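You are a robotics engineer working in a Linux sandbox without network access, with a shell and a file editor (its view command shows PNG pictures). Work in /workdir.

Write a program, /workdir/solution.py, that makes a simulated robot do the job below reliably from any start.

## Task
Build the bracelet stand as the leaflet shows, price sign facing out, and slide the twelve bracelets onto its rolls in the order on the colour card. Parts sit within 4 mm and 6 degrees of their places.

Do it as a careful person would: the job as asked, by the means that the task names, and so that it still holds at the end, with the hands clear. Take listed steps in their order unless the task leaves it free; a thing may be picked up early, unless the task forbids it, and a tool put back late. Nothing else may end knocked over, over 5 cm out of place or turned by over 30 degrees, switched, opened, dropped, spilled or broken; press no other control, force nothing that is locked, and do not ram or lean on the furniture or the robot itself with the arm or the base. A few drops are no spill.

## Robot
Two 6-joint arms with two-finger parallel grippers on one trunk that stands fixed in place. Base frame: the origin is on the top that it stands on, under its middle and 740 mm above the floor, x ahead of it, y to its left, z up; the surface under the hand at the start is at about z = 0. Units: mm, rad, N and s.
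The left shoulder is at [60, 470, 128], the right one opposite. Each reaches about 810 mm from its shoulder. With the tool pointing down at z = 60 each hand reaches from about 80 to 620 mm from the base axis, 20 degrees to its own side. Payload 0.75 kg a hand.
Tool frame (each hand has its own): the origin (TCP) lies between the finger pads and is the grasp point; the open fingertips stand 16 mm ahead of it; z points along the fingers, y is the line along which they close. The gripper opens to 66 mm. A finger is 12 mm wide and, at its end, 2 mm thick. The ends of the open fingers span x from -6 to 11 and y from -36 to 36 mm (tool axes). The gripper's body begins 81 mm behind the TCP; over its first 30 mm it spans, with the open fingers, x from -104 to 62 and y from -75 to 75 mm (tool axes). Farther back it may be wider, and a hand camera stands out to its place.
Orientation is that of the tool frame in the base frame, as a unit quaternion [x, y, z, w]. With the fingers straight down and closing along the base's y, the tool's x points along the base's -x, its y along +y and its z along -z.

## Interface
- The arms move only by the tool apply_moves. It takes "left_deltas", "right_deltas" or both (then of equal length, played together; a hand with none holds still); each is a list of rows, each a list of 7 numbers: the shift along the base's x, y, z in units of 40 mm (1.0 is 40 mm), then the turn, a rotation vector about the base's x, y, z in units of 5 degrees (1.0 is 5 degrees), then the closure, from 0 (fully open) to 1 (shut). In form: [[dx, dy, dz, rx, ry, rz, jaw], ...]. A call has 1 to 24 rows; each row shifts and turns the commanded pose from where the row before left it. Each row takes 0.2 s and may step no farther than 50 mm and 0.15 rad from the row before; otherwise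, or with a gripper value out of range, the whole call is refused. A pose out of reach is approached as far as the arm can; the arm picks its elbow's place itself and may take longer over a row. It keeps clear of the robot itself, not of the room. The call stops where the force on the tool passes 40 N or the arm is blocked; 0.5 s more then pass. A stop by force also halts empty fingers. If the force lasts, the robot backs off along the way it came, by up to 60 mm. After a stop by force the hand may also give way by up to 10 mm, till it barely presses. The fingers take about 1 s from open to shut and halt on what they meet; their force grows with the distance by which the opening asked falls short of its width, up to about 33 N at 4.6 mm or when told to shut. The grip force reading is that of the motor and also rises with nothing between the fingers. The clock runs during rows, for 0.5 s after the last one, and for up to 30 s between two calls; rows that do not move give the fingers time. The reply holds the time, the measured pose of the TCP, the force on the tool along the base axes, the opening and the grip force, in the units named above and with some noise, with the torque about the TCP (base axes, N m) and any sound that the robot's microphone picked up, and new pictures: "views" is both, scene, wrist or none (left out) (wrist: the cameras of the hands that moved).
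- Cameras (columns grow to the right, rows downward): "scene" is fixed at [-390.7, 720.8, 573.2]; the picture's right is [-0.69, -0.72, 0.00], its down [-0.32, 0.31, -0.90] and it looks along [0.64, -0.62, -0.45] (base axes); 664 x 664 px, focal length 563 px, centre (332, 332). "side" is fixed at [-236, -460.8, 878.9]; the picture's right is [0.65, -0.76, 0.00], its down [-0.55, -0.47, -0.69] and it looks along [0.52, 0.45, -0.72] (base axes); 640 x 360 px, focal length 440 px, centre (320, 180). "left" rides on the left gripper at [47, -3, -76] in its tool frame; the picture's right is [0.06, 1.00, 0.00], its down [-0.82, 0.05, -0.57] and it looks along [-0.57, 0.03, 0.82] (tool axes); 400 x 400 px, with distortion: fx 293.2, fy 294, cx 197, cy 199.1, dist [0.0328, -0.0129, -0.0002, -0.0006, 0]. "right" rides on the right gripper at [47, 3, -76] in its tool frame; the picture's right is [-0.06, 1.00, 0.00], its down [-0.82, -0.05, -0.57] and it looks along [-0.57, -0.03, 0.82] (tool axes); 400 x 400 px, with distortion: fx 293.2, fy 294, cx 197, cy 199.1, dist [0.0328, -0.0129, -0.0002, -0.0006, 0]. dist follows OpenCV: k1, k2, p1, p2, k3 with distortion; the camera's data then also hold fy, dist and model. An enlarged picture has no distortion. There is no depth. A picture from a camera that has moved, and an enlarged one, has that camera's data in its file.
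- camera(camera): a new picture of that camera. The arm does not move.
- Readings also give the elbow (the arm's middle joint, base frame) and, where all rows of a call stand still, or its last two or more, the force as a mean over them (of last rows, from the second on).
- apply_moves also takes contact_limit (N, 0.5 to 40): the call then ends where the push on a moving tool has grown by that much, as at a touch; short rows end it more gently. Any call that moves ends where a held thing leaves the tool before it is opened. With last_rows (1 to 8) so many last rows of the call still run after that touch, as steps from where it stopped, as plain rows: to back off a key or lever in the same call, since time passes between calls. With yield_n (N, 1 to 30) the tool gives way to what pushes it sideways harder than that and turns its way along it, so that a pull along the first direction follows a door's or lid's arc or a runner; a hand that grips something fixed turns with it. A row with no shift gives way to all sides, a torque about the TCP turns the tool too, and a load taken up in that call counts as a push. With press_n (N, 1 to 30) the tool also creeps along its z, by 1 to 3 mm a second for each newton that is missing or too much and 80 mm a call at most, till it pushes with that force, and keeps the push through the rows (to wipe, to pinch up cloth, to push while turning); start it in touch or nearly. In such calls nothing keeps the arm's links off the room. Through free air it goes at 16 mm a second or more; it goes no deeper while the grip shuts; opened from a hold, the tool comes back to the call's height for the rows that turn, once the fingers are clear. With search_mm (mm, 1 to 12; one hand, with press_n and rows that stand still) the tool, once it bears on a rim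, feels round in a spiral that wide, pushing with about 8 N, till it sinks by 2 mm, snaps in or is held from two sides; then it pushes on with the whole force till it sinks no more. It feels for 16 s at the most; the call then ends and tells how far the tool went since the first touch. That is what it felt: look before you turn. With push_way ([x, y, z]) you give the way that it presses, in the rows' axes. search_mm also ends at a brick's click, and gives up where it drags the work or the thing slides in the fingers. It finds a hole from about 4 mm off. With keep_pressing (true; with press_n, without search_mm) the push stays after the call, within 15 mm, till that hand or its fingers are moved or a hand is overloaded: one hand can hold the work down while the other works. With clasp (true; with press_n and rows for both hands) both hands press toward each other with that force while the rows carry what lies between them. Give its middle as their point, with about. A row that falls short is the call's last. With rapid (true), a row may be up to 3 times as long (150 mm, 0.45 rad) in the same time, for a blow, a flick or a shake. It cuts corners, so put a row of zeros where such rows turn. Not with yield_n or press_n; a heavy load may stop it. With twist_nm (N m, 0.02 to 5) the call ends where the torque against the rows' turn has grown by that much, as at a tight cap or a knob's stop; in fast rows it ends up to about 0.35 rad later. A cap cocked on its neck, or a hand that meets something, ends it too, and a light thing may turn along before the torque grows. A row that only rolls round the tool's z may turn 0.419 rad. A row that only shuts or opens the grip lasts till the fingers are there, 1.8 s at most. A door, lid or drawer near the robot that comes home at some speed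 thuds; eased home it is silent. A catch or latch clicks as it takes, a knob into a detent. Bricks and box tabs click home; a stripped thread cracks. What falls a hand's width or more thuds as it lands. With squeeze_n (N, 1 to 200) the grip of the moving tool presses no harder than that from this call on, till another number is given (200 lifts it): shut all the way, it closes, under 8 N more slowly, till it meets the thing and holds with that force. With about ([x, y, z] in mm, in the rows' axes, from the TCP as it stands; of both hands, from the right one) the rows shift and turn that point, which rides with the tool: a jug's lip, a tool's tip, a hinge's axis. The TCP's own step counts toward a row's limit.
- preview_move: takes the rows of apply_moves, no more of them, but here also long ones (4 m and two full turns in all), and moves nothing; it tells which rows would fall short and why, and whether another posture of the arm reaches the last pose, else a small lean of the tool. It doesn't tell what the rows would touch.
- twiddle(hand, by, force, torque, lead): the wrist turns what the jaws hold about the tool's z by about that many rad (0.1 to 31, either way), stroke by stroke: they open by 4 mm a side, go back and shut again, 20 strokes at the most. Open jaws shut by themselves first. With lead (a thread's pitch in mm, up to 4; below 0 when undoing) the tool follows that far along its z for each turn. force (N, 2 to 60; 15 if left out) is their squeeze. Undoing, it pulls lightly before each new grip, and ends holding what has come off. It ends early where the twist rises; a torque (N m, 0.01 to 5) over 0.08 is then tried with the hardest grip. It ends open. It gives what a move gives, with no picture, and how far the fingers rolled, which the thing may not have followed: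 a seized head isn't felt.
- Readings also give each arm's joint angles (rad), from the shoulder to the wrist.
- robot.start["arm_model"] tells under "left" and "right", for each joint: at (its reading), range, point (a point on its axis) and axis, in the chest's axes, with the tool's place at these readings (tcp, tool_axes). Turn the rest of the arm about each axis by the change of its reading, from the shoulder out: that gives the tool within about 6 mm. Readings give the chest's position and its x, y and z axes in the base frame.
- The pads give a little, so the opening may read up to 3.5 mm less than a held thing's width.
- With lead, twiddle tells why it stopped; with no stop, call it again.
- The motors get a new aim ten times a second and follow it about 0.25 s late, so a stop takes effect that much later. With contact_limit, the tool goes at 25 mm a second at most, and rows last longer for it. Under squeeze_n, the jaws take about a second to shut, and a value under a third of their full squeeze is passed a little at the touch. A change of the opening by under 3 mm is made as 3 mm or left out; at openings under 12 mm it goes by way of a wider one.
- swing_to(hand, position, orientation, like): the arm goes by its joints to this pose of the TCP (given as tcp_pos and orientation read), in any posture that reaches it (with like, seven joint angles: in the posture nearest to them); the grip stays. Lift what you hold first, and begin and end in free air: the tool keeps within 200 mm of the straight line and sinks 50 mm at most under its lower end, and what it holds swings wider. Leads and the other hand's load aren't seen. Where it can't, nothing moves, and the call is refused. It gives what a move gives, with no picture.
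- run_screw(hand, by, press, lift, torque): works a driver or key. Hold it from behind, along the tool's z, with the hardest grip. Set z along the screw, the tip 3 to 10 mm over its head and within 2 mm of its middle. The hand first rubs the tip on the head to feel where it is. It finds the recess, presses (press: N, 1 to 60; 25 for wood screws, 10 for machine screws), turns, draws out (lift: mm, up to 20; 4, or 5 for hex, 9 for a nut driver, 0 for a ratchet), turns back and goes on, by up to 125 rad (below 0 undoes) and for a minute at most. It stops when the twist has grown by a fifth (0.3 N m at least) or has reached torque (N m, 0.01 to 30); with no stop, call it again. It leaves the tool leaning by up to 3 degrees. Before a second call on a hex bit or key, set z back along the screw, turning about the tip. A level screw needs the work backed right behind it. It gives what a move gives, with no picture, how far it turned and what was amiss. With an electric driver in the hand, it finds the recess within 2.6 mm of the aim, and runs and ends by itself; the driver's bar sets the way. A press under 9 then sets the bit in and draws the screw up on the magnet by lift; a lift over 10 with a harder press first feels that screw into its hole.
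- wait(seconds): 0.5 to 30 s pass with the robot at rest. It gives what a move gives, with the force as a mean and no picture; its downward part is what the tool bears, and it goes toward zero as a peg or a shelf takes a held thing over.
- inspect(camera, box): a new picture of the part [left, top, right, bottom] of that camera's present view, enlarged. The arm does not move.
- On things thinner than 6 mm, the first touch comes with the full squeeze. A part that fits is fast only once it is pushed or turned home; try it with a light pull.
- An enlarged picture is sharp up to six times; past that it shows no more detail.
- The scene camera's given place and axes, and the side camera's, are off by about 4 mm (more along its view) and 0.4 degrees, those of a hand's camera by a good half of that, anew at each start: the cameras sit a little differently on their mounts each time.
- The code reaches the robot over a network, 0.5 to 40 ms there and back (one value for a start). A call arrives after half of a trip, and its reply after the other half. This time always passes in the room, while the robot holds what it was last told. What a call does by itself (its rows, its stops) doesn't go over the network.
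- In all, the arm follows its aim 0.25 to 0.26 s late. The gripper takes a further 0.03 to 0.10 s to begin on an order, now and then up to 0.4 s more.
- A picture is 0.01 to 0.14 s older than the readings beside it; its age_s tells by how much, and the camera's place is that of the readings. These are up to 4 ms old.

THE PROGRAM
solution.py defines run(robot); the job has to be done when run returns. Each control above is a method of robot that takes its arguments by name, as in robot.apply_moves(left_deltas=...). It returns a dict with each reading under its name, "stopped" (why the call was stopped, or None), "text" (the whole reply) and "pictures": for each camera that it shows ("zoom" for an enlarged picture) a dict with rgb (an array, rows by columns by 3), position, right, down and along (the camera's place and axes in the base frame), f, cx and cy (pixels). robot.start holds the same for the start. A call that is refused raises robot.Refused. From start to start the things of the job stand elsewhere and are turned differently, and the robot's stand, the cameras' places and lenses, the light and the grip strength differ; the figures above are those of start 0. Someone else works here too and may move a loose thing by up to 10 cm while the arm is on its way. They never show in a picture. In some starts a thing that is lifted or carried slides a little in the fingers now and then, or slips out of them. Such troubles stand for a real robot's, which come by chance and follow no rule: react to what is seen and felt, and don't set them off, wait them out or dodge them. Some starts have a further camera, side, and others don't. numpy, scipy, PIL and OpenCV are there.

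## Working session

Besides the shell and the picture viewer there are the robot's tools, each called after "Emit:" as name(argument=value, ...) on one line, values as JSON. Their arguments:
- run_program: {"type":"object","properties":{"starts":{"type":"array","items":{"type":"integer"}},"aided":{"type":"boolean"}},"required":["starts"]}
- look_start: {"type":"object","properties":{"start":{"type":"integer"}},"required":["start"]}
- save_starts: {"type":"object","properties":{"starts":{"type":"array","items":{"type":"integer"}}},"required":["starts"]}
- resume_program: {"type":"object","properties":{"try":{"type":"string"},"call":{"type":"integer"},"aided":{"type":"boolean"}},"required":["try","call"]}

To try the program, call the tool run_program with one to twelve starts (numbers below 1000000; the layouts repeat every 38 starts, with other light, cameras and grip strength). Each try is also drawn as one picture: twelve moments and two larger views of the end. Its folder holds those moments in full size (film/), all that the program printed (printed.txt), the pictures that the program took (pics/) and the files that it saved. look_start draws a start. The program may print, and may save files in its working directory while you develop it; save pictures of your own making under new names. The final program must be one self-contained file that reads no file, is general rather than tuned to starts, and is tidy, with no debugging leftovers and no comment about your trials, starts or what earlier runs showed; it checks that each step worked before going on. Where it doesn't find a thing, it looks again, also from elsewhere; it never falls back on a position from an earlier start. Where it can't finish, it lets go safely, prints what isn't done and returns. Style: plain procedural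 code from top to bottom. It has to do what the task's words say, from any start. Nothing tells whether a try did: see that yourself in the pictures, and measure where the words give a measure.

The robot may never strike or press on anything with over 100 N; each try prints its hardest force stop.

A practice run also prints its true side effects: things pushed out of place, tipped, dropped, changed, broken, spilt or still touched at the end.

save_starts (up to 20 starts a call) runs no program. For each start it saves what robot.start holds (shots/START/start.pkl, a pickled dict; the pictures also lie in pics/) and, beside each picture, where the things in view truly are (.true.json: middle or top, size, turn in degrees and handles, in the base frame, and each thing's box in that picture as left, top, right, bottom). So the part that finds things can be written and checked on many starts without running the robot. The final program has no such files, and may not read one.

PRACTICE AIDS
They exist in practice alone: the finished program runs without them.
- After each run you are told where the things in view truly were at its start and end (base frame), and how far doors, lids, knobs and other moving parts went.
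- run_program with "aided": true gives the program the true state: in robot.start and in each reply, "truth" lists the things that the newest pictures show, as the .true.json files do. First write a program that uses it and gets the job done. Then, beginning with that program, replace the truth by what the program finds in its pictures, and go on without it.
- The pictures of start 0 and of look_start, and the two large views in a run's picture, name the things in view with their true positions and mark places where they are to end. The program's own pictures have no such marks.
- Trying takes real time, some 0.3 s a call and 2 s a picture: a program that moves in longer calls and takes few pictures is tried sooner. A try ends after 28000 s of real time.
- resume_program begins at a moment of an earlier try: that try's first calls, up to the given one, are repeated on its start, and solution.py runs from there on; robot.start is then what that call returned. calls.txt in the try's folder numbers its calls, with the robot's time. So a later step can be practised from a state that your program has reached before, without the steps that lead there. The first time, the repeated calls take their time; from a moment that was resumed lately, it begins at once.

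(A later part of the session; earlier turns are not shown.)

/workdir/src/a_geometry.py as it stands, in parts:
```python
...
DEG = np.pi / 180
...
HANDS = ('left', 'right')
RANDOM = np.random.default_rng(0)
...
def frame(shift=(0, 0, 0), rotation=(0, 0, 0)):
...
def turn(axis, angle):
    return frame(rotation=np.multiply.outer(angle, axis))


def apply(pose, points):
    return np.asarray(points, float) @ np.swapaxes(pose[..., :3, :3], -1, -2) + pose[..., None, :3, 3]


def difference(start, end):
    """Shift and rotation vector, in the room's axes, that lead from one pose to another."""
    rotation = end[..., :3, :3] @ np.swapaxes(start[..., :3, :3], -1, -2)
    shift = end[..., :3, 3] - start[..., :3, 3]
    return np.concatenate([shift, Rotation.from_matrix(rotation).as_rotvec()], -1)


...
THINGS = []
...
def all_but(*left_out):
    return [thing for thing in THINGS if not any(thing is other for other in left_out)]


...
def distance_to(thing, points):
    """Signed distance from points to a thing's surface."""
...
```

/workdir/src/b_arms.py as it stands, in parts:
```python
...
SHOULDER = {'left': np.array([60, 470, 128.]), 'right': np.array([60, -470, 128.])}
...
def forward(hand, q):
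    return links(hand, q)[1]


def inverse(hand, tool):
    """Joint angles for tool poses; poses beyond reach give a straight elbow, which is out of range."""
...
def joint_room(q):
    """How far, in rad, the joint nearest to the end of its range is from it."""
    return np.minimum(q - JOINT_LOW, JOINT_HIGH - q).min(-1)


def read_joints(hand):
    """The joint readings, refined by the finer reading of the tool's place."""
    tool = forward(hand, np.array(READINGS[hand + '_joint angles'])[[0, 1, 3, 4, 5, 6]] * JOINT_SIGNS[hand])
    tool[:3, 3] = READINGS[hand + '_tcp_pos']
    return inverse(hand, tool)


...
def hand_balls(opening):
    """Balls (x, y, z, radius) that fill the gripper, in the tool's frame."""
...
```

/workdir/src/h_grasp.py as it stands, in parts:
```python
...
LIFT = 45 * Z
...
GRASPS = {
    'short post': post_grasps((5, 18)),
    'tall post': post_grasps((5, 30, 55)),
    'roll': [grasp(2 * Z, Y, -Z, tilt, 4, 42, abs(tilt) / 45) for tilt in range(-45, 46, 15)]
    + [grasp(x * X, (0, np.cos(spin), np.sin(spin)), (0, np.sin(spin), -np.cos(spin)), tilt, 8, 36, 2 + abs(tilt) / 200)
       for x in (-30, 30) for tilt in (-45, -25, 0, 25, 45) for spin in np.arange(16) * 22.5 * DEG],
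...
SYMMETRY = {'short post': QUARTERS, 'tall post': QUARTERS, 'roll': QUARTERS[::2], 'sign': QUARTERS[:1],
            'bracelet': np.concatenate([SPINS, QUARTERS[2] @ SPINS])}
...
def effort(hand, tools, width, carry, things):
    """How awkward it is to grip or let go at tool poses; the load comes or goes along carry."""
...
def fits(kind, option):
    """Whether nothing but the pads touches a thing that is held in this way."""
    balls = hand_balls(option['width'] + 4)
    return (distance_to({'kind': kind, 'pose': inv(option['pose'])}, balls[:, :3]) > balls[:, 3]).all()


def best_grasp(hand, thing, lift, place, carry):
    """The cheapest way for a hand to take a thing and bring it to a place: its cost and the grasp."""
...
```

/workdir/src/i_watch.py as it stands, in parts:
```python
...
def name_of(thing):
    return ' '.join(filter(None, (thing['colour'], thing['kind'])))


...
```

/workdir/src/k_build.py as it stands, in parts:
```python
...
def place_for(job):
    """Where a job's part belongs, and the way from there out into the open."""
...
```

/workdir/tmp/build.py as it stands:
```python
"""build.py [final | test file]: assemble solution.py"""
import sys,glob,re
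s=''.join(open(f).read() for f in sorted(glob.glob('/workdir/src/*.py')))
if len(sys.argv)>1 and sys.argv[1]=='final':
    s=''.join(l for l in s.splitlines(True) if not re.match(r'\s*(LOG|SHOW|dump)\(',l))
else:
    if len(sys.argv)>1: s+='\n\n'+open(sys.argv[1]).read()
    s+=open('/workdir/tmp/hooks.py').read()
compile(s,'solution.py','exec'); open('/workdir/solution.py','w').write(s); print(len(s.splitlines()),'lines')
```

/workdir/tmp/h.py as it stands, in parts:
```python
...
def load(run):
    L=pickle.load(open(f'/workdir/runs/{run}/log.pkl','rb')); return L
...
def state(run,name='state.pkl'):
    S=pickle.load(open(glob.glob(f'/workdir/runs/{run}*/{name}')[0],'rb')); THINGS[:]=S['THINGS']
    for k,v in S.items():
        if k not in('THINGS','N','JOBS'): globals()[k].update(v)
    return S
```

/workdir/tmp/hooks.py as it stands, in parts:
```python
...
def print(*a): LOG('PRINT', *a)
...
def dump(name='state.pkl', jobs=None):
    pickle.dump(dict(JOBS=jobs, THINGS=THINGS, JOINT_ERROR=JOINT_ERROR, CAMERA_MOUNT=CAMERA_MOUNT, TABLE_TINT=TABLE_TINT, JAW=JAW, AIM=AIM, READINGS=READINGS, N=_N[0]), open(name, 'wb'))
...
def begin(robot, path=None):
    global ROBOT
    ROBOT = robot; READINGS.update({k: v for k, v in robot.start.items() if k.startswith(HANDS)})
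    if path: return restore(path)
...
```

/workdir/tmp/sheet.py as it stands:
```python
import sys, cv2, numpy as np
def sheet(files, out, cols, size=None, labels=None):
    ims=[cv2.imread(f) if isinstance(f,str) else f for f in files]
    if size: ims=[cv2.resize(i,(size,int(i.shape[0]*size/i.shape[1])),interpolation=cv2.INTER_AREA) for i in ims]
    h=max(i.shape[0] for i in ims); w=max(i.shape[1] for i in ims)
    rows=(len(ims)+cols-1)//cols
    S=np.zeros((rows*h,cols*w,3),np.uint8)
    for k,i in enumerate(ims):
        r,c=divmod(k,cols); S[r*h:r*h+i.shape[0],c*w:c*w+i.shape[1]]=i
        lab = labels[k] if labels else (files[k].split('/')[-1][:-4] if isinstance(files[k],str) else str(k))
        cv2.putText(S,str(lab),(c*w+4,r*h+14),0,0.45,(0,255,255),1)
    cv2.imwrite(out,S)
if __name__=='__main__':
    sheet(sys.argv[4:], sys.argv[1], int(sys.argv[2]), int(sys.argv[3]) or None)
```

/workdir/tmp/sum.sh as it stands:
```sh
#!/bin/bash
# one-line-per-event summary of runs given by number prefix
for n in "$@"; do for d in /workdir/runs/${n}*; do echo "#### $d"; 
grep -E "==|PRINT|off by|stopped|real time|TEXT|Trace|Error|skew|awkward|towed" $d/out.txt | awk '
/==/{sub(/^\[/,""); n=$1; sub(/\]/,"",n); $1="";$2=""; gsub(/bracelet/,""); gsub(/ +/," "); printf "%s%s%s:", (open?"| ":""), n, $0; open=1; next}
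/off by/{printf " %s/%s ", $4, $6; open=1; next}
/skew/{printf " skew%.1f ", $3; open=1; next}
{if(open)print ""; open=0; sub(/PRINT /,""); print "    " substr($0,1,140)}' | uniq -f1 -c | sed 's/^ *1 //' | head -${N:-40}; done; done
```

Emit:
run_program(starts=[2,4,5,9,17,18])

```text
start 2: the program ran to its end; ended at 1254 s after 275 calls; force stops 0; side effects: none; picture: runs/024_start2/film.png
truly, at the start (base frame, mm): weighted stand base middle [419.0, -17.0, 15.0], turned 177.0 degrees; short oak post middle [399.0, 148.0, 57.0], turned -73.0 degrees; velvet roll middle [375.0, -318.0, 21.0], turned -89.0 degrees; studded bracelet middle [381.0, 293.0, 10.0], turned 28.0 degrees; studded bracelet middle [318.0, 444.0, 10.0], turned 122.0 degrees; studded bracelet middle [236.0, 62.0, 10.0], turned -139.0 degrees; studded bracelet middle [256.0, -430.0, 10.0], turned -99.0 degrees; studded bracelet middle [145.0, -237.0, 10.0], turned 176.0 degrees; studded bracelet middle [354.0, -194.0, 10.0], turned 27.0 degrees; tall oak post middle [380.0, 209.0, 95.0], turned -73.0 degrees; velvet roll middle [459.0, -307.0, 21.0], turned 105.0 degrees; studded bracelet middle [500.0, 281.0, 10.0], turned 144.0 degrees; studded bracelet middle [536.0, 367.0, 10.0], turned -37.0 degrees; studded bracelet middle [87.0, 271.0, 10.0], turned -85.0 degrees; studded bracelet middle [142.0, -319.0, 10.0], turned 81.0 degrees; studded bracelet middle [223.0, -49.0, 10.0], turned 100.0 degrees
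truly, at the end (base frame, mm): weighted stand base middle [417.0, -16.0, 15.0], turned 176.0 degrees; short oak post middle [419.0, 18.0, 61.0], turned 176.0 degrees; velvet roll middle [419.0, 19.0, 116.0], turned 176.0 degrees; studded bracelet middle [381.0, 293.0, 10.0], turned 28.0 degrees; studded bracelet middle [318.0, 444.0, 10.0], turned 122.0 degrees; studded bracelet middle [236.0, 62.0, 10.0], turned -139.0 degrees; studded bracelet middle [256.0, -430.0, 10.0], turned -99.0 degrees; studded bracelet middle [145.0, -237.0, 10.0], turned 176.0 degrees; studded bracelet middle [354.0, -194.0, 10.0], turned 27.0 degrees; tall oak post middle [380.0, 209.0, 95.0], turned -73.0 degrees; velvet roll middle [459.0, -307.0, 21.0], turned 105.0 degrees; studded bracelet middle [500.0, 281.0, 10.0], turned 144.0 degrees; studded bracelet middle [536.0, 367.0, 10.0], turned -37.0 degrees; studded bracelet middle [87.0, 271.0, 10.0], turned -85.0 degrees; studded bracelet middle [142.0, -319.0, 10.0], turned 81.0 degrees; studded bracelet middle [223.0, -49.0, 10.0], turned 100.0 degrees

start 4: the program ran to its end; ended at 690 s after 395 calls; force stops 0; side effects: none; picture: runs/024_start4/film.png
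truly, at the start (base frame, mm): weighted stand base middle [386.0, -53.0, 15.0], turned 89.0 degrees; short oak post middle [542.0, 213.0, 57.0], turned -70.0 degrees; velvet roll middle [398.0, -238.0, 21.0], turned -92.0 degrees; studded bracelet middle [442.0, 291.0, 10.0], turned 84.0 degrees; studded bracelet middle [440.0, 183.0, 10.0], turned 178.0 degrees; studded bracelet middle [171.0, 296.0, 10.0], turned 26.0 degrees; studded bracelet middle [138.0, -248.0, 10.0], turned -134.0 degrees; studded bracelet middle [396.0, -413.0, 10.0], turned 98.0 degrees; studded bracelet middle [304.0, -200.0, 32.0], turned -82.0 degrees; tall oak post middle [521.0, 274.0, 95.0], turned -70.0 degrees; velvet roll middle [473.0, -252.0, 21.0], turned -92.0 degrees; studded bracelet middle [315.0, 96.0, 10.0], turned -73.0 degrees; studded bracelet middle [109.0, 88.0, 10.0], turned 131.0 degrees; studded bracelet middle [310.0, 458.0, 10.0], turned -28.0 degrees; studded bracelet middle [221.0, -411.0, 10.0], turned -133.0 degrees; studded bracelet middle [493.0, 88.0, 10.0], turned -60.0 degrees
truly, at the end (base frame, mm): weighted stand base middle [321.0, -53.0, 15.0], turned 65.0 degrees; short oak post middle [352.0, -68.0, 61.0], turned -116.0 degrees; velvet roll middle [352.0, -67.0, 116.0], turned -116.0 degrees; studded bracelet middle [442.0, 291.0, 10.0], turned 84.0 degrees; studded bracelet middle [440.0, 183.0, 10.0], turned 178.0 degrees; studded bracelet middle [171.0, 296.0, 10.0], turned 26.0 degrees; studded bracelet middle [138.0, -248.0, 10.0], turned -134.0 degrees; studded bracelet middle [396.0, -413.0, 10.0], turned 98.0 degrees; studded bracelet middle [304.0, -200.0, 32.0], turned -82.0 degrees; tall oak post middle [521.0, 272.0, 95.0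], turned -70.0 degrees; velvet roll middle [473.0, -252.0, 21.0], turned -92.0 degrees; studded bracelet middle [315.0, 96.0, 10.0], turned -73.0 degrees; studded bracelet middle [109.0, 88.0, 10.0], turned 131.0 degrees; studded bracelet middle [310.0, 458.0, 10.0], turned -28.0 degrees; studded bracelet middle [221.0, -411.0, 10.0], turned -133.0 degrees; studded bracelet middle [493.0, 88.0, 10.0], turned -60.0 degrees

start 5: the program ran to its end; ended at 2067 s after 661 calls; force stops 0; side effects: none; picture: runs/024_start5/film.png
truly, at the start (base frame, mm): weighted stand base middle [193.0, 103.0, 15.0], turned 61.0 degrees; short oak post middle [520.0, 314.0, 57.0], turned -109.0 degrees; velvet roll middle [395.0, -150.0, 21.0], turned -90.0 degrees; studded bracelet middle [397.0, 424.0, 10.0], turned 70.0 degrees; studded bracelet middle [510.0, 166.0, 10.0], turned 123.0 degrees; studded bracelet middle [405.0, 312.0, 10.0], turned 64.0 degrees; studded bracelet middle [349.0, -128.0, 28.0], turned 177.0 degrees; studded bracelet middle [532.0, 71.0, 10.0], turned -106.0 degrees; studded bracelet middle [178.0, -211.0, 10.0], turned 15.0 degrees; tall oak post middle [541.0, 375.0, 95.0], turned -109.0 degrees; velvet roll middle [481.0, -168.0, 21.0], turned -72.0 degrees; studded bracelet middle [91.0, 295.0, 10.0], turned 164.0 degrees; studded bracelet middle [335.0, 522.0, 10.0], turned -151.0 degrees; studded bracelet middle [383.0, 115.0, 10.0], turned 179.0 degrees; studded bracelet middle [282.0, -319.0, 10.0], turned -22.0 degrees; studded bracelet middle [391.0, 34.0, 10.0], turned 131.0 degrees
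truly, at the end (base frame, mm): weighted stand base middle [193.0, 103.0, 15.0], turned 61.0 degrees; short oak post middle [224.0, 86.0, 61.0], turned 61.0 degrees; velvet roll middle [136.0, 135.0, 191.0], turned -119.0 degrees; studded bracelet middle [397.0, 424.0, 10.0], turned 70.0 degrees; studded bracelet middle [510.0, 166.0, 10.0], turned 123.0 degrees; studded bracelet middle [405.0, 312.0, 10.0], turned 64.0 degrees; studded bracelet middle [349.0, -128.0, 28.0], turned 177.0 degrees; studded bracelet middle [532.0, 71.0, 10.0], turned -106.0 degrees; studded bracelet middle [178.0, -211.0, 10.0], turned 15.0 degrees; tall oak post middle [136.0, 135.0, 99.0], turned 152.0 degrees; velvet roll middle [223.0, 86.0, 116.0], turned -119.0 degrees; studded bracelet middle [237.0, 111.0, 109.0], turned 61.0 degrees; studded bracelet middle [258.0, 148.0, 109.0], turned 61.0 degrees; studded bracelet middle [248.0, 131.0, 109.0], turned 61.0 degrees; studded bracelet middle [210.0, 62.0, 109.0], turned -119.0 degrees; studded bracelet middle [189.0, 25.0, 109.0], turned -119.0 degrees

start 9: the program ran to its end; ended at 1307 s after 621 calls; force stops 0; side effects: none; picture: runs/024_start9/film.png
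truly, at the start (base frame, mm): weighted stand base middle [345.0, 50.0, 15.0], turned -90.0 degrees; short oak post middle [408.0, 319.0, 57.0], turned -87.0 degrees; velvet roll middle [359.0, -162.0, 21.0], turned -90.0 degrees; studded bracelet middle [137.0, 327.0, 10.0], turned -113.0 degrees; studded bracelet middle [393.0, 181.0, 10.0], turned -161.0 degrees; studded bracelet middle [159.0, 83.0, 28.0], turned 54.0 degrees; studded bracelet middle [261.0, -187.0, 32.0], turned -93.0 degrees; studded bracelet middle [139.0, -31.0, 10.0], turned 46.0 degrees; studded bracelet middle [79.0, -241.0, 10.0], turned -119.0 degrees; tall oak post middle [405.0, 383.0, 95.0], turned -87.0 degrees; velvet roll middle [420.0, -200.0, 21.0], turned -90.0 degrees; studded bracelet middle [324.0, 281.0, 10.0], turned 135.0 degrees; studded bracelet middle [328.0, 356.0, 10.0], turned -142.0 degrees; studded bracelet middle [217.0, 506.0, 10.0], turned 34.0 degrees; studded bracelet middle [129.0, -124.0, 10.0], turned -15.0 degrees; studded bracelet middle [292.0, -56.0, 10.0], turned 33.0 degrees
truly, at the end (base frame, mm): weighted stand base middle [345.0, 50.0, 15.0], turned -90.0 degrees; short oak post middle [310.0, 50.0, 61.0], turned 179.0 degrees; velvet roll middle [410.0, 50.0, 191.0], turned -90.0 degrees; studded bracelet middle [310.0, 121.0, 109.0], turned 90.0 degrees; studded bracelet middle [310.0, 101.0, 109.0], turned 90.0 degrees; studded bracelet middle [310.0, 77.0, 109.0], turned 90.0 degrees; studded bracelet middle [310.0, 21.0, 109.0], turned -90.0 degrees; studded bracelet middle [309.0, 0.0, 109.0], turned -91.0 degrees; studded bracelet middle [309.0, -23.0, 109.0], turned -90.0 degrees; tall oak post middle [410.0, 50.0, 99.0], turned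 -90.0 degrees; velvet roll middle [310.0, 50.0, 116.0], turned -90.0 degrees; studded bracelet middle [410.0, 123.0, 184.0], turned 90.0 degrees; studded bracelet middle [410.0, 100.0, 184.0], turned 91.0 degrees; studded bracelet middle [410.0, 78.0, 184.0], turned 91.0 degrees; studded bracelet middle [410.0, 22.0, 184.0], turned -90.0 degrees; studded bracelet middle [410.0, 0.0, 184.0], turned -90.0 degrees

start 17: the program ran to its end; ended at 1302 s after 317 calls; force stops 0; side effects: none; picture: runs/024_start17/film.png
truly, at the start (base frame, mm): weighted stand base middle [389.0, -83.0, 15.0], turned 23.0 degrees; short oak post middle [462.0, 101.0, 57.0], turned -90.0 degrees; velvet roll middle [403.0, -335.0, 21.0], turned -94.0 degrees; studded bracelet middle [479.0, 272.0, 10.0], turned -21.0 degrees; studded bracelet middle [98.0, 210.0, 28.0], turned -113.0 degrees; studded bracelet middle [564.0, 42.0, 10.0], turned -165.0 degrees; studded bracelet middle [313.0, -350.0, 32.0], turned -89.0 degrees; studded bracelet middle [349.0, -535.0, 10.0], turned -13.0 degrees; studded bracelet middle [554.0, -66.0, 10.0], turned -118.0 degrees; tall oak post middle [463.0, 165.0, 95.0], turned -90.0 degrees; velvet roll middle [468.0, -343.0, 21.0], turned -89.0 degrees; studded bracelet middle [395.0, 280.0, 10.0], turned -81.0 degrees; studded bracelet middle [356.0, 368.0, 10.0], turned -157.0 degrees; studded bracelet middle [187.0, -66.0, 10.0], turned -116.0 degrees; studded bracelet middle [118.0, -288.0, 10.0], turned -110.0 degrees; studded bracelet middle [212.0, -221.0, 10.0], turned -152.0 degrees
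truly, at the end (base frame, mm): weighted stand base middle [389.0, -83.0, 15.0], turned 23.0 degrees; short oak post middle [403.0, -115.0, 61.0], turned -156.0 degrees; velvet roll middle [403.0, -115.0, 116.0], turned -156.0 degrees; studded bracelet middle [479.0, 272.0, 10.0], turned -21.0 degrees; studded bracelet middle [98.0, 210.0, 28.0], turned -113.0 degrees; studded bracelet middle [564.0, 42.0, 10.0], turned -165.0 degrees; studded bracelet middle [430.0, -103.0, 109.0], turned -156.0 degrees; studded bracelet middle [349.0, -535.0, 10.0], turned -13.0 degrees; studded bracelet middle [554.0, -66.0, 10.0], turned -118.0 degrees; tall oak post middle [462.0, 166.0, 95.0], turned -91.0 degrees; velvet roll middle [468.0, -343.0, 21.0], turned -89.0 degrees; studded bracelet middle [395.0, 280.0, 10.0], turned -81.0 degrees; studded bracelet middle [356.0, 368.0, 10.0], turned -157.0 degrees; studded bracelet middle [187.0, -66.0, 10.0], turned -116.0 degrees; studded bracelet middle [378.0, -126.0, 109.0], turned -157.0 degrees; studded bracelet middle [212.0, -221.0, 10.0], turned -152.0 degrees

start 18: the program ran to its end; ended at 1489 s after 692 calls; force stops 0; side effects: none; picture: runs/024_start18/film.png
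truly, at the start (base frame, mm): weighted stand base middle [594.0, -16.0, 15.0], turned 92.0 degrees; short oak post middle [535.0, 164.0, 57.0], turned -74.0 degrees; velvet roll middle [395.0, -250.0, 21.0], turned -90.0 degrees; studded bracelet middle [397.0, 74.0, 10.0], turned 14.0 degrees; studded bracelet middle [178.0, 183.0, 10.0], turned 88.0 degrees; studded bracelet middle [432.0, 191.0, 10.0], turned -46.0 degrees; studded bracelet middle [356.0, -48.0, 10.0], turned 12.0 degrees; studded bracelet middle [445.0, -405.0, 10.0], turned 122.0 degrees; studded bracelet middle [153.0, -223.0, 10.0], turned -108.0 degrees; tall oak post middle [517.0, 226.0, 95.0], turned -74.0 degrees; velvet roll middle [470.0, -250.0, 21.0], turned -90.0 degrees; studded bracelet middle [235.0, 72.0, 10.0], turned 115.0 degrees; studded bracelet middle [432.0, 355.0, 10.0], turned 50.0 degrees; studded bracelet middle [209.0, 391.0, 10.0], turned -17.0 degrees; studded bracelet middle [348.0, -437.0, 10.0], turned 56.0 degrees; studded bracelet middle [179.0, -316.0, 10.0], turned -137.0 degrees
truly, at the end (base frame, mm): weighted stand base middle [275.0, -44.0, 15.0], turned 65.0 degrees; short oak post middle [307.0, -59.0, 61.0], turned -115.0 degrees; velvet roll middle [307.0, -59.0, 116.0], turned -115.0 degrees; studded bracelet middle [237.0, 28.0, 184.0], turned 64.0 degrees; studded bracelet middle [248.0, 49.0, 184.0], turned 64.0 degrees; studded bracelet middle [228.0, 8.0, 184.0], turned 65.0 degrees; studded bracelet middle [319.0, -34.0, 109.0], turned 65.0 degrees; studded bracelet middle [204.0, -41.0, 184.0], turned -116.0 degrees; studded bracelet middle [194.0, -61.0, 184.0], turned -117.0 degrees; tall oak post middle [216.0, -16.0, 99.0],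 turned 155.0 degrees; velvet roll middle [216.0, -16.0, 191.0], turned -116.0 degrees; studded bracelet middle [184.0, -81.0, 184.0], turned -117.0 degrees; studded bracelet middle [338.0, 7.0, 109.0], turned 66.0 degrees; studded bracelet middle [328.0, -13.0, 109.0], turned 65.0 degrees; studded bracelet middle [295.0, -85.0, 109.0], turned -114.0 degrees; studded bracelet middle [276.0, -126.0, 109.0], turned -114.0 degrees
```

```bash
cd /workdir; N=16 tmp/sum.sh 024
```

```text
#### /workdir/runs/024_start17
    [56] awkward 1.4634610066567162
56 short post: 1.3/0.8 | 89 roll: 0.2/1.0 | 131 yellow -28: 1.0/1.0 | 157 red 28:
    [170] Trying again: the roll is not where it was
 skew0.2  1.9/0.9 | 194 orange -50: 1.9/1.1 | 217 green 50:
    [219] Moving the green bracelet to a handier spot.
    [219] Trying again: the green bracelet is out of reach
 453.6/89.9 
    [223] Moving the green bracelet to a handier spot.
    [223] Trying again: the green bracelet is out of reach
 453.7/89.8 
    [227] Moving the green bracelet to a handier spot.
    [227] Trying again: the green bracelet is out of reach
 454.0/89.8 
    [231] Moving the green bracelet to a handier spot.
    [231] Trying again: the green bracelet is out of reach
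 453.8/89.7 
#### /workdir/runs/024_start18
    [58] awkward 20
    [61] Moving the red bracelet to a handier spot.
    [83] Moving the orange bracelet to a handier spot.
    [106] Moving the teal bracelet to a handier spot.
    [134] stopped: stopped in row 11 (left hand): the arm was blocked; the commanded pose is now the measured one
    [136] Trying again: the left hand was stopped
    [138] Looking for the base
    [142] awkward 20
    [145] Moving the red bracelet to a handier spot.
    [171]    towed [282.38 -43.    65.23] [254.69 -28.28  68.5 ] [6.7, -5.0, -2.3] 58.5
    [174] Looking for the base
    [176] awkward 1.1046073448063527
176 short post: 1.2/0.8 | 212 roll: 0.3/0.4 | 256 yellow -28: 0.9/1.0 | 281 red 28: 1.8/1.4 | 306 orange -50: 0.2/1.9 | 331 green 50: 0.4/1.1 | 357 teal -72: 1.9/0.2 | 380 purple 72: skew0.4  1.5/0.6 | 409 tall post: 1.2/0.4 | 447 roll: 0.6/1.3 | 481 green -28: 0.7/0.8 | 505 yellow 28: 2.4/3.0 | 531 purple -50: 1.4/1.5 | 556 teal 50: 1.9/0.6 | 582 red -72: 1.9/1.3 | 605 orange 72: skew-0.4  0.7/0.8 | 634 sign:
    [636] Moving the sign to a handier spot.
 168.1/126.5  0.8/1.4 
    [690] The stand is built.
#### /workdir/runs/024_start2
    [59] awkward 2.575768260932742
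59 short post:
      2     [87] Trying again: the short post does not go in
 0.5/0.4 | 131 roll: 1.0/1.2 | 176 yellow -28:
    [178] Moving the yellow bracelet to a handier spot.
    [178] Trying again: the yellow bracelet is out of reach
 458.2/89.6 
    [182] Moving the yellow bracelet to a handier spot.
    [182] Trying again: the yellow bracelet is out of reach
 457.7/89.5 
    [186] Moving the yellow bracelet to a handier spot.
    [186] Trying again: the yellow bracelet is out of reach
 458.2/89.6 
    [190] Moving the yellow bracelet to a handier spot.
    [190] Trying again: the yellow bracelet is out of reach
 458.1/89.6 
#### /workdir/runs/024_start4
    [59] awkward 20
    [65] Moving the roll to a handier spot.
    [96]    towed [322.39 -54.79  61.39] [286.63 -37.18  65.35] [7.9, -3.4, 8.6] 59.2
    [99] Looking for the base
    [101] awkward 1.3461215332510128
101 short post: 0.9/0.6 | 137 roll: 0.4/0.3 | 172 yellow -28:
    [180] TEXT ["right hand out of reach, approached as far as the arm can: row 1 (row 1: the arm would meet the robot's body; short by 4.0 mm a
    [180] Trying again: the fingers met something beside the yellow bracelet
 340.4/89.9 
    [189] TEXT ["right hand out of reach, approached as far as the arm can: row 2 (row 2: the arm would meet the robot's body; short by 15.0 mm 
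    [190] TEXT ["right hand out of reach, approached as far as the arm can: row 1 (row 1: the arm would meet the robot's body; short by 11.0 mm 
    [190] Trying again: the fingers met something beside the yellow bracelet
 341.5/90.0 
    [199] TEXT ["right hand out of reach, approached as far as the arm can: row 2 (row 2: the arm would meet the robot's body; short by 7.0 mm a
    [199] Trying again: the fingers met something beside the yellow bracelet
 339.5/89.6 
#### /workdir/runs/024_start5
    [61] awkward 2.3786719593865886
61 short post:
    [67] Trying again: the short post is not where it was
 374.9/11.2 
    [71] Trying again: the short post is not where it was
    [73] Looking for the short post
 375.3/9.1  1.2/0.7 | 107 roll:
    [125] Trying again: the roll is the wrong way round
    [127] Moving the roll to a handier spot.
 212.9/90.1  2.5/0.7 | 184 yellow -28: 2.6/0.8  skew-0.5  0.9/1.3 | 242 red 28: 1.0/2.1 | 267 orange -50:
    [287] Trying again: the orange bracelet is not where it should be
 skew0.0  3.0/5.7  skew0.8  2.1/1.0 | 339 green 50: 1.0/1.4 | 364 teal -72: 2.0/1.9 | 386 purple 72: skew0.2  3.1/1.3  skew-0.1  0.6/1.1 | 440 tall post: 2.8/1.8  1.2/1.5 | 504 roll:
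    [513] Trying again: the roll is not where it was
 419.2/29.0 
    [517] Trying again: the roll is not where it was
    [519] Looking for the roll
#### /workdir/runs/024_start9
    [60] awkward 1.054799935820026
60 short post: 1.3/0.3 | 95 roll:
    [122] Trying again: the roll does not go in
 0.6/0.7 | 151 yellow -28: 0.6/1.9 | 173 red 28: 0.7/1.4 | 196 orange -50: 1.7/2.7 | 219 green 50: 2.0/2.3 | 243 teal -72: 1.0/1.3 | 266 purple 72: skew-1.1  1.3/0.8 | 295 tall post:
    [322] Trying again: the tall post does not go in
 1.5/0.7 | 350 roll: 1.0/0.6 | 391 green -28:
    [397] TEXT ["left hand out of reach, approached as far as the arm can: row 2 (row 2: the arm would meet the robot's body; short by 13.0 mm a
    [398] TEXT ["left hand out of reach, approached as far as the arm can: row 1 (row 1: the arm would meet the robot's body; short by 13.0 mm a
    [398] Trying again: the fingers met something beside the green bracelet
 475.4/89.9  3.3/1.8  skew0.1  0.6/1.1 | 450 yellow 28: 0.8/2.1 | 475 purple -50: 1.0/1.3 | 499 teal 50: 0.6/2.3 | 522 red -72: 1.2/1.2 | 544 orange 72: skew-0.0  0.2/2.0 | 581 sign: 1.3/2.1 
    [619] The stand is built.
    [621] real time 604 cpu 81
```

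```bash
cd /workdir; grep -E "TEXT" runs/024_start4/out.txt | head -3 | cut -c1-420; grep -E "TEXT" runs/024_start9/out.txt | head -2 | cut -c1-420; sed -n '/^\[504\]/,$p' runs/024_start5/out.txt | cut -c1-150 | head -60; tail -3 runs/024_start5/out.txt
```

```text
[180] TEXT ["right hand out of reach, approached as far as the arm can: row 1 (row 1: the arm would meet the robot's body; short by 4.0 mm and 0.0 rad)"]
[189] TEXT ["right hand out of reach, approached as far as the arm can: row 2 (row 2: the arm would meet the robot's body; short by 15.0 mm and 0.017 rad)"]
[190] TEXT ["right hand out of reach, approached as far as the arm can: row 1 (row 1: the arm would meet the robot's body; short by 11.0 mm and 0.0 rad)"]
[397] TEXT ["left hand out of reach, approached as far as the arm can: row 2 (row 2: the arm would meet the robot's body; short by 13.0 mm and 0.017 rad)"]
[398] TEXT ["left hand out of reach, approached as far as the arm can: row 1 (row 1: the arm would meet the robot's body; short by 13.0 mm and 0.017 rad)"]
[504]    view 93 measure
[504]    view 94 measure
[504]    off by 1.2 mm 1.5 deg
[504] == roll 
[506]    refit red bracelet [-2.37  5.25  0.37 -0.   -0.02  0.16] share 0.97 paint 0.83 doubt 1.30
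[506]    refit roll [ 0.22 -1.09  1.14 -0.52 -0.3  -0.08] share 0.87 paint 0.95 doubt 0.50
[506]    view 95 locate
[506]    orient [ 0.    0.   -0.35  0.  ]
[509]    refit roll [ 4.57 -3.57  3.01  0.02 -0.22 -0.53] share 0.80 paint 0.82 doubt 0.46
[509]    view 96 locate
[509]    orient [ 0.    0.   -0.35 -0.35]
[513]    refit roll [-3.67  0.46  6.15 -0.25 -0.58  1.49] share 0.37 paint 0.70 doubt 1.29
[513]    view 97 take
[513] PRINT Trying again: the roll is not where it was
[515]    off by 419.2 mm 29.0 deg
[517]    refit rack [-7.36  4.8   0.2   0.44 -0.88 -1.02] share 0.74 paint 0.73 doubt 1.03
[517]    refit red bracelet [-0.82  0.53 -0.36  0.01  0.38 -0.08] share 0.96 paint 0.92 doubt 1.22
[517]    refit roll [-13.93   6.    -0.16   0.     0.1    4.05] share 0.31 paint 0.80 doubt 0.94
[517]    view 98 missed
[517] PRINT Trying again: the roll is not where it was
[519] PRINT Looking for the roll
[521]    view 99 search
[521]   find roll None [ 394. -194.   21.] 91 sum 0.61 max 0.61 share 0.90
[521]   find roll None [ 395. -198.   21.] -89 sum 0.61 max 0.61 share 0.90
[521]    off by 452.8 mm 29.1 deg
[523]    refit roll [-0.07  2.07  0.44  0.17 -0.15  0.03] share 0.91 paint 0.93 doubt 0.49
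[523]    view 100 locate
[523]    orient [ 0.    0.   -0.35  0.  ]
[526]    refit roll [ 2.51 -2.14  4.76 -0.18 -0.22 -0.3 ] share 0.92 paint 0.93 doubt 0.47
[526]    view 101 locate
[526]    orient [ 0.    0.   -0.35  0.  ]
[528]    refit roll [-5.12  5.83  1.24  0.56  0.1   0.02] share 0.97 paint 0.92 doubt 0.44
[528]    view 102 locate
[528]    orient [ 0.    0.   -0.35 -0.35]
[531]    refit roll [ 0.97 -0.63 -1.74 -1.01 -0.23  0.26] share 0.92 paint 0.93 doubt 0.49
[531]    view 103 take
[534]    at grasp [-0.2   1.47 -2.65] dislike 2.125
[535]    gripped 35.0 23.7
[540]    camera [-0.98 -0.17 -0.51  0.27 -0.38 -0.12] share 0.98 doubt 0.39
[544]    camera [ 1.73 -1.03  0.32 -0.36 -0.01  0.55] share 1.00 doubt 0.44
[544]    refit tall post [-0.29  0.54 -0.11 -0.29  0.06 -0.56] share 0.88 paint 0.98 doubt 0.19
[544]    refit roll [-0.36 -1.77  0.53 -0.16  0.82 -1.35] share 0.75 paint 0.94 doubt 0.20
[547]    orient [ 0.3  -0.31  0.    0.  ]
[547]    view 104 measure
[547]    view 105 measure
[549]    settle [-0.   0.1  0. ] [0.1 0.2 0.1]
[550]    lower [-1.13 -0.54 -0.13 -0.23  0.02  0.2 ] [-0.6, -4.1, -3.4]
[551]    lower [ 0.35  1.63  2.53  0.59 -0.05  0.01] [1.0, 8.7, 0.6]
[552]    lower [ 0.5  -1.56 -2.32 -0.33 -0.05  0.01] [-0.3, -0.6, -2.4]
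[553]    lower [ 0.44 -0.19  2.29  0.02  0.03 -0.28] [1.2, 3.0, -1.3]
[554]    lower [ 0.95  1.17  5.04  0.95 -0.04 -0.06] [1.9, 7.3, 3.8]
[558]    camera [-3.57  0.39  3.28 -0.23 -0.15  0.38] share 0.99 doubt 0.63
[561]    camera [ 2.71  0.06 -1.59 -0.56 -0.62 -0.46] share 0.93 doubt 0.33
[561]    refit tall post [-0.39 -0.23 -0.    0.1  -0.52 -0.96] share 0.98 paint 0.98 doubt 3.01
[561]    refit roll [-1.23 -0.71 -0.28  0.69  0.49  0.55] share 0.94 paint 0.95 doubt 0.16
[562]    orient [ 0.3   0.   -0.35 -0.56]
[562]    view 106 measure
[562]    view 107 measure
[562]    off by 0.4 mm 1.0 deg
[562] == green bracelet -28
[656] PRINT Trying again: the green bracelet is out of reach
[658] PRINT Stopped: the green bracelet could not be fitted. Not done: green bracelet, yellow bracelet, purple bracelet, teal bracelet, red bracelet, orange bracelet, sign.
[661] real time 2710 cpu 1526
```

```bash
cd /workdir/tmp; cat > t23.py <<'EOF'
from h import *
for run,name in (('024_start17','s217.pkl'),('024_start2','s176.pkl'),('024_start4','s172.pkl'),('024_start9','s391.pkl')):
    S=state(run,name); jobs=S['JOBS']; job=[j for j in jobs if not j.get('part',{}).get('fitted')][0]
    place,carry=place_for(job); print(run,name_of(job),job['station'],place[:3,3])
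    for t in THINGS:
        if (t['kind'],t['colour'])==(job['kind'],job['colour']) and not t['fitted']:
            print('  at',t['pose'][:3,3],t['pose'][:3,0],[ (name_of(o),round(float(distance_to(o,t['pose'][None,:3,3])[0]))) for o in all_but(t) if distance_to(o,t['pose'][None,:3,3])[0]<90])
            for hand in HANDS:
                c,o=best_grasp(hand,t,LIFT,place,carry)
                tk=[effort(hand,t['pose']@SYMMETRY['bracelet']@g['pose'],g['width'],LIFT,all_but(t)).min() for g in GRASPS['bracelet']]
                pl=[effort(hand,place@SYMMETRY['bracelet']@g['pose'],g['width'],carry,all_but(t)).min() for g in GRASPS['bracelet']]
                print('   ',hand,round(c,2),'take',np.round(tk,1),'\n             place',np.round(pl,1))
print([fits('bracelet',g) for g in GRASPS['bracelet']])
EOF
python3 t23.py
```

```text
024_start17 green bracelet 50 [ 451.9  -100.72  116.77]
  at [189.35 -66.99  10.  ] [ 0.  0. -1.] []
    left inf take [inf inf inf 1.3 1.  0.7 1.7 1.  1.  2.9 inf inf inf 0.9 0.6 0.9 0.8 1. ] 
             place [3.2 2.5 inf inf inf inf inf inf inf inf inf inf 3.2 inf inf inf inf inf]
    right inf take [inf inf inf 1.5 1.1 0.8 0.6 0.7 0.9 1.8 inf inf inf 1.  0.7 0.5 0.6 0.8] 
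             place [3.5 3.3 2.9 inf inf inf inf inf inf inf 1.1 1.9 3.5 inf inf inf inf inf]
  at [ 344.84 -538.64   10.  ] [ 0. -0. -1.] [('rack', 74)]
    left inf take [inf inf inf inf inf inf inf inf inf inf inf inf inf inf inf inf inf inf] 
             place [3.2 2.5 inf inf inf inf inf inf inf inf inf inf 3.2 inf inf inf inf inf]
    right inf take [inf inf inf 1.7 1.1 0.9 0.6 0.7 0.8 1.2 inf inf inf 1.  0.8 0.5 0.6 0.7] 
             place [3.5 3.3 2.9 inf inf inf inf inf inf inf 1.1 1.9 3.5 inf inf inf inf inf]
024_start2 yellow bracelet -28 [450.41  13.52 116.6 ]
  at [239.04  60.04  10.  ] [ 0.  0. -1.] [('teal bracelet', 85)]
    left inf take [inf inf inf 1.3 1.1 0.7 0.6 0.7 0.9 1.3 inf inf inf 1.  0.7 0.5 0.7 0.9] 
             place [2.2 3.4 2.4 inf inf inf inf inf inf inf 2.5 1.5 2.2 inf inf inf inf inf]
    right inf take [inf inf inf 2.9 1.  0.7 2.1 1.1 1.1 3.  inf inf inf 1.1 0.6 1.1 0.8 1.4] 
             place [3.3 2.4 2.2 inf inf inf inf inf inf inf 2.3 1.9 3.3 inf inf inf inf inf]
  at [ 139.15 -320.28   10.  ] [ 0.  0. -1.] [('foot', 57), ('green bracelet', 54)]
    left inf take [inf inf inf inf inf inf inf inf inf inf inf inf inf inf inf inf inf inf] 
             place [2.2 3.4 2.4 inf inf inf inf inf inf inf 2.5 1.5 2.2 inf inf inf inf inf]
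    right inf take [inf inf inf 2.9 1.9 1.5 1.5 0.8 0.8 1.  inf inf inf 2.  1.1 1.1 0.6 0.6] 
             place [3.3 2.4 2.2 inf inf inf inf inf inf inf 2.3 1.9 3.3 inf inf inf inf inf]
024_start4 yellow bracelet -28 [339.69 -95.51 116.74]
  at [ 212.11 -410.74   10.  ] [-0.  0. -1.] [('foot', 51)]
    left inf take [inf inf inf inf inf inf inf inf inf inf inf inf inf inf inf inf inf inf] 
             place [2.3 2.5 2.6 inf inf inf inf inf inf inf 2.8 1.7 2.3 inf inf inf inf inf]
    right 3.12 take [inf inf inf 3.2 2.1 1.7 1.6 0.9 0.8 1.1 inf inf inf 1.9 1.2 1.2 0.6 0.6] 
             place [0.4 1.7 0.8 0.8 0.9 1.8 3.3 1.8 0.8 0.7 0.5 0.4 0.4 inf inf inf inf inf]
  at [176.42 296.43  10.  ] [ 0. -0. -1.] [('rack', 88)]
    left inf take [inf inf inf 2.6 1.4 1.  0.9 0.7 0.8 1.1 inf inf inf 1.5 0.8 0.6 0.6 0.6] 
             place [2.3 2.5 2.6 inf inf inf inf inf inf inf 2.8 1.7 2.3 inf inf inf inf inf]
    right inf take [inf inf inf inf inf inf inf inf inf inf inf inf inf inf inf inf inf inf] 
             place [0.4 1.7 0.8 0.8 0.9 1.8 3.3 1.8 0.8 0.7 0.5 0.4 0.4 inf inf inf inf inf]
024_start9 green bracelet -28 [409.42  85.11 191.85]
  at [206.4  511.53  10.  ] [-0.  0. -1.] [('foot', 40)]
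    left 2.8 take [inf inf inf inf 3.  1.9 1.7 1.1 0.8 1.  inf inf inf inf 1.3 1.4 0.6 0.6] 
             place [0.8 0.9 0.6 0.6 0.6 0.7 0.7 0.6 0.7 0.6 0.5 0.5 0.8 inf inf inf inf inf]
    right inf take [inf inf inf inf inf inf inf inf inf inf inf inf inf inf inf inf inf inf] 
             place [inf inf inf inf inf inf inf inf inf inf inf inf inf inf inf inf inf inf]
[np.True_, np.True_, np.True_, np.True_, np.True_, np.True_, np.True_, np.True_, np.True_, np.True_, np.True_, np.True_, np.True_, np.False_, np.True_, np.True_, np.True_, np.False_]
```

```bash
cd /workdir/tmp; cat > t24.py <<'EOF'
from h import *
for run in ('024_start4','024_start9'):
    S=state(run); M=pickle.load(open(f'/workdir/runs/{run}/motion.pkl','rb'))
    for m in [m for m in M if m['short']][:4]:
        h=[h for h in HANDS if h+'_deltas' in m['args']][0]; q=m['after'][h]; T=forward(h,q)
        B=hand_balls(66); C=apply(T,B[:,:3])-SHOULDER[h]*(1,1,0); C=apply(turn(Z,-q[0]),C)
        r=np.hypot(C[:,0],C[:,1])-B[:,3]; k=np.argsort(r)[:3]
        print(run,m['N'],h,q.round(2),T[:3,3].round(),T[:3,2].round(2)); 
        for i in k: print('     ',B[i],C[i].round(),r[i].round())
EOF
python3 t24.py; python3 -c "
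import cv2
a=cv2.imread('/workdir/start0/pics/000_scene.png'); b=cv2.imread('/workdir/start0/pics/000_side.png'); import numpy as np
b=cv2.resize(b,(1180,664)); cv2.imwrite('s.jpg',np.hstack([a,b])[:, :1700])"
```

```text
024_start4 180 right [ 1.05 -0.26  2.63 -0.57  1.05  2.42] [ 217. -384.   45.] [ 0.32 -0.39 -0.86]
      [-12. -60. -94.  19.] [111. -32. 129.] 97.0
      [ 12. -60. -94.  19.] [122. -13. 117.] 103.0
      [ 16. -53. -65.  18.] [124. -27.  90.] 109.0
024_start4 189 right [-0.27 -0.3   2.59  0.4   1.15 -2.34] [ 219. -441.   55.] [-0.14  0.41 -0.9 ]
      [-12.  60. -94.  19.] [112.  15. 147.] 94.0
      [ 12.  60. -94.  19.] [123.  -3. 136.] 105.0
      [ 16.  53. -65.  18.] [124.   8. 108.] 106.0
024_start4 190 right [-0.27 -0.3   2.59  0.4   1.15 -2.34] [ 219. -441.   55.] [-0.14  0.41 -0.9 ]
      [-12.  60. -94.  19.] [112.  15. 146.] 94.0
      [ 12.  60. -94.  19.] [123.  -3. 136.] 104.0
      [ 16.  53. -65.  18.] [124.   8. 108.] 106.0
024_start4 199 right [-0.13 -0.17  2.58  0.38  1.07 -2.49] [ 220. -426.   32.] [-0.24  0.36 -0.9 ]
      [-12.  60. -94.  19.] [126.   5. 123.] 107.0
      [ -8.72  45.33 -36.    12.33] [123.  30.  69.] 115.0
      [-14.15  45.5  -52.    12.5 ] [125.  29.  85.] 115.0
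024_start9 397 left [ 0.56 -0.36  2.56 -0.25  1.12  2.49] [220. 518.  61.] [-0.02 -0.27 -0.96]
      [-12. -60. -94.  19.] [126.  11. 153.] 107.0
      [ -97.  -10. -110.   17.] [105. -78. 193.] 114.0
      [-19.75 -45.5  -68.    12.5 ] [127. -10. 130.] 115.0
024_start9 398 left [ 0.56 -0.36  2.56 -0.25  1.12  2.49] [220. 518.  61.] [-0.02 -0.27 -0.96]
      [-12. -60. -94.  19.] [126.  11. 152.] 107.0
      [ -97.  -10. -110.   17.] [105. -78. 193.] 114.0
      [-19.75 -45.5  -68.    12.5 ] [127. -10. 130.] 115.0
```

View /workdir/tmp/s.jpg

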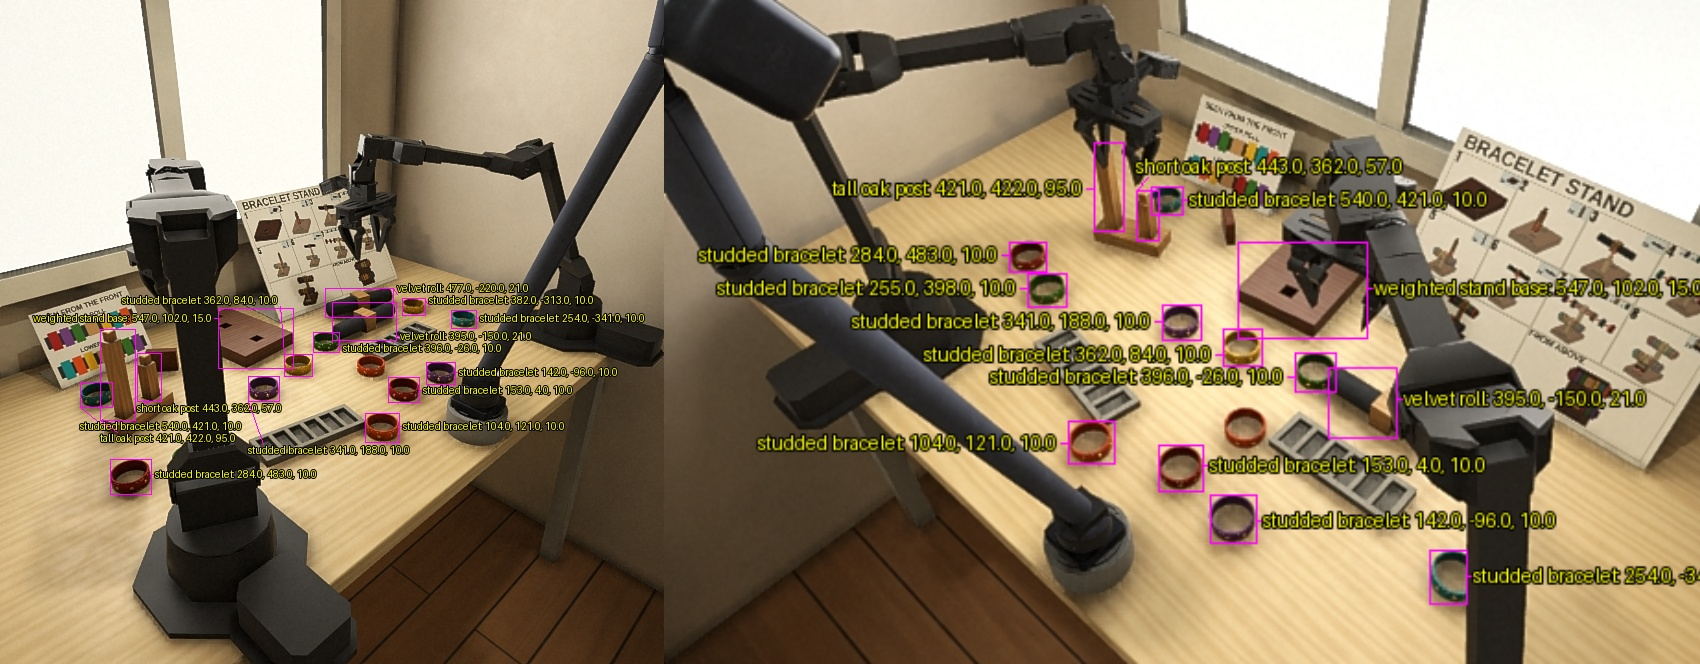

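```bash
cd /workdir; cat > tmp/e10.py <<'EOF'
def run(robot):
    begin(robot); out=[]
    for hand in HANDS:
        T0=forward(hand,read_joints(hand)); n=0
        while n<350:
            a=RANDOM.uniform(-1.9,0.9)*(1 if hand=='left' else -1); r=RANDOM.uniform(140,230); z=RANDOM.choice([10,10,30,60,100])
            P=SHOULDER[hand]*(1,1,0)+(r*np.cos(a),r*np.sin(a),z)
            if n%5==4: P=np.array([RANDOM.uniform(70,180),RANDOM.uniform(-150,150),z])
            T=frame(P)@turn(Z,RANDOM.uniform(-np.pi,np.pi))@turn(Y,np.pi+RANDOM.uniform(-45,45)*DEG)
            q=inverse(hand,T)
            if joint_room(q)<0: continue
            n+=1
            d=difference(T0,T)/np.repeat([40,5*DEG],3)
            try: r=robot.preview_move(**{hand+'_deltas':[[*d.round(4),0]]})['text']
            except robot.Refused as e: r='REFUSED '+str(e)
            out.append((hand,q,r))
    pickle.dump(out,open('prev.pkl','wb'))
EOF
python3 tmp/build.py tmp/e10.py
```

```text
1962 lines
```

Emit:
run_program(starts=[13], aided=true)

```text
start 13: the program ran to its end; ended at 12 s after 700 calls; force stops 0; side effects: none; picture: runs/025_start13/film.png
truly, at the start (base frame, mm): weighted stand base middle [395.0, 100.0, 15.0], turned -90.0 degrees; short oak post middle [490.0, 318.0, 57.0], turned -90.0 degrees; velvet roll middle [395.0, -150.0, 21.0], turned -90.0 degrees; studded bracelet middle [305.0, 530.0, 10.0], turned -124.0 degrees; studded bracelet middle [531.0, 469.0, 10.0], turned 72.0 degrees; studded bracelet middle [398.0, 253.0, 10.0], turned 109.0 degrees; studded bracelet middle [470.0, -13.0, 10.0], turned 94.0 degrees; studded bracelet middle [366.0, -321.0, 10.0], turned 137.0 degrees; studded bracelet middle [326.0, -25.0, 10.0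], turned -150.0 degrees; tall oak post middle [490.0, 382.0, 95.0], turned -90.0 degrees; velvet roll middle [469.0, -202.0, 21.0], turned -80.0 degrees; studded bracelet middle [574.0, 276.0, 10.0], turned 102.0 degrees; studded bracelet middle [395.0, 344.0, 10.0], turned 59.0 degrees; studded bracelet middle [163.0, 216.0, 10.0], turned -73.0 degrees; studded bracelet middle [190.0, -288.0, 10.0], turned 56.0 degrees; studded bracelet middle [182.0, -88.0, 10.0], turned 179.0 degrees
truly, at the end (base frame, mm): weighted stand base middle [395.0, 100.0, 15.0], turned -90.0 degrees; short oak post middle [490.0, 318.0, 57.0], turned -90.0 degrees; velvet roll middle [395.0, -150.0, 21.0], turned -90.0 degrees; studded bracelet middle [305.0, 530.0, 10.0], turned -124.0 degrees; studded bracelet middle [531.0, 469.0, 10.0], turned 72.0 degrees; studded bracelet middle [398.0, 253.0, 10.0], turned 109.0 degrees; studded bracelet middle [470.0, -13.0, 10.0], turned 94.0 degrees; studded bracelet middle [366.0, -321.0, 10.0], turned 137.0 degrees; studded bracelet middle [326.0, -25.0, 10.0], turned -150.0 degrees; tall oak post middle [490.0, 382.0, 95.0], turned -90.0 degrees; velvet roll middle [469.0, -202.0, 21.0], turned -80.0 degrees; studded bracelet middle [574.0, 276.0, 10.0], turned 102.0 degrees; studded bracelet middle [395.0, 344.0, 10.0], turned 59.0 degrees; studded bracelet middle [163.0, 216.0, 10.0], turned -73.0 degrees; studded bracelet middle [190.0, -288.0, 10.0], turned 56.0 degrees; studded bracelet middle [182.0, -88.0, 10.0], turned 179.0 degrees
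```

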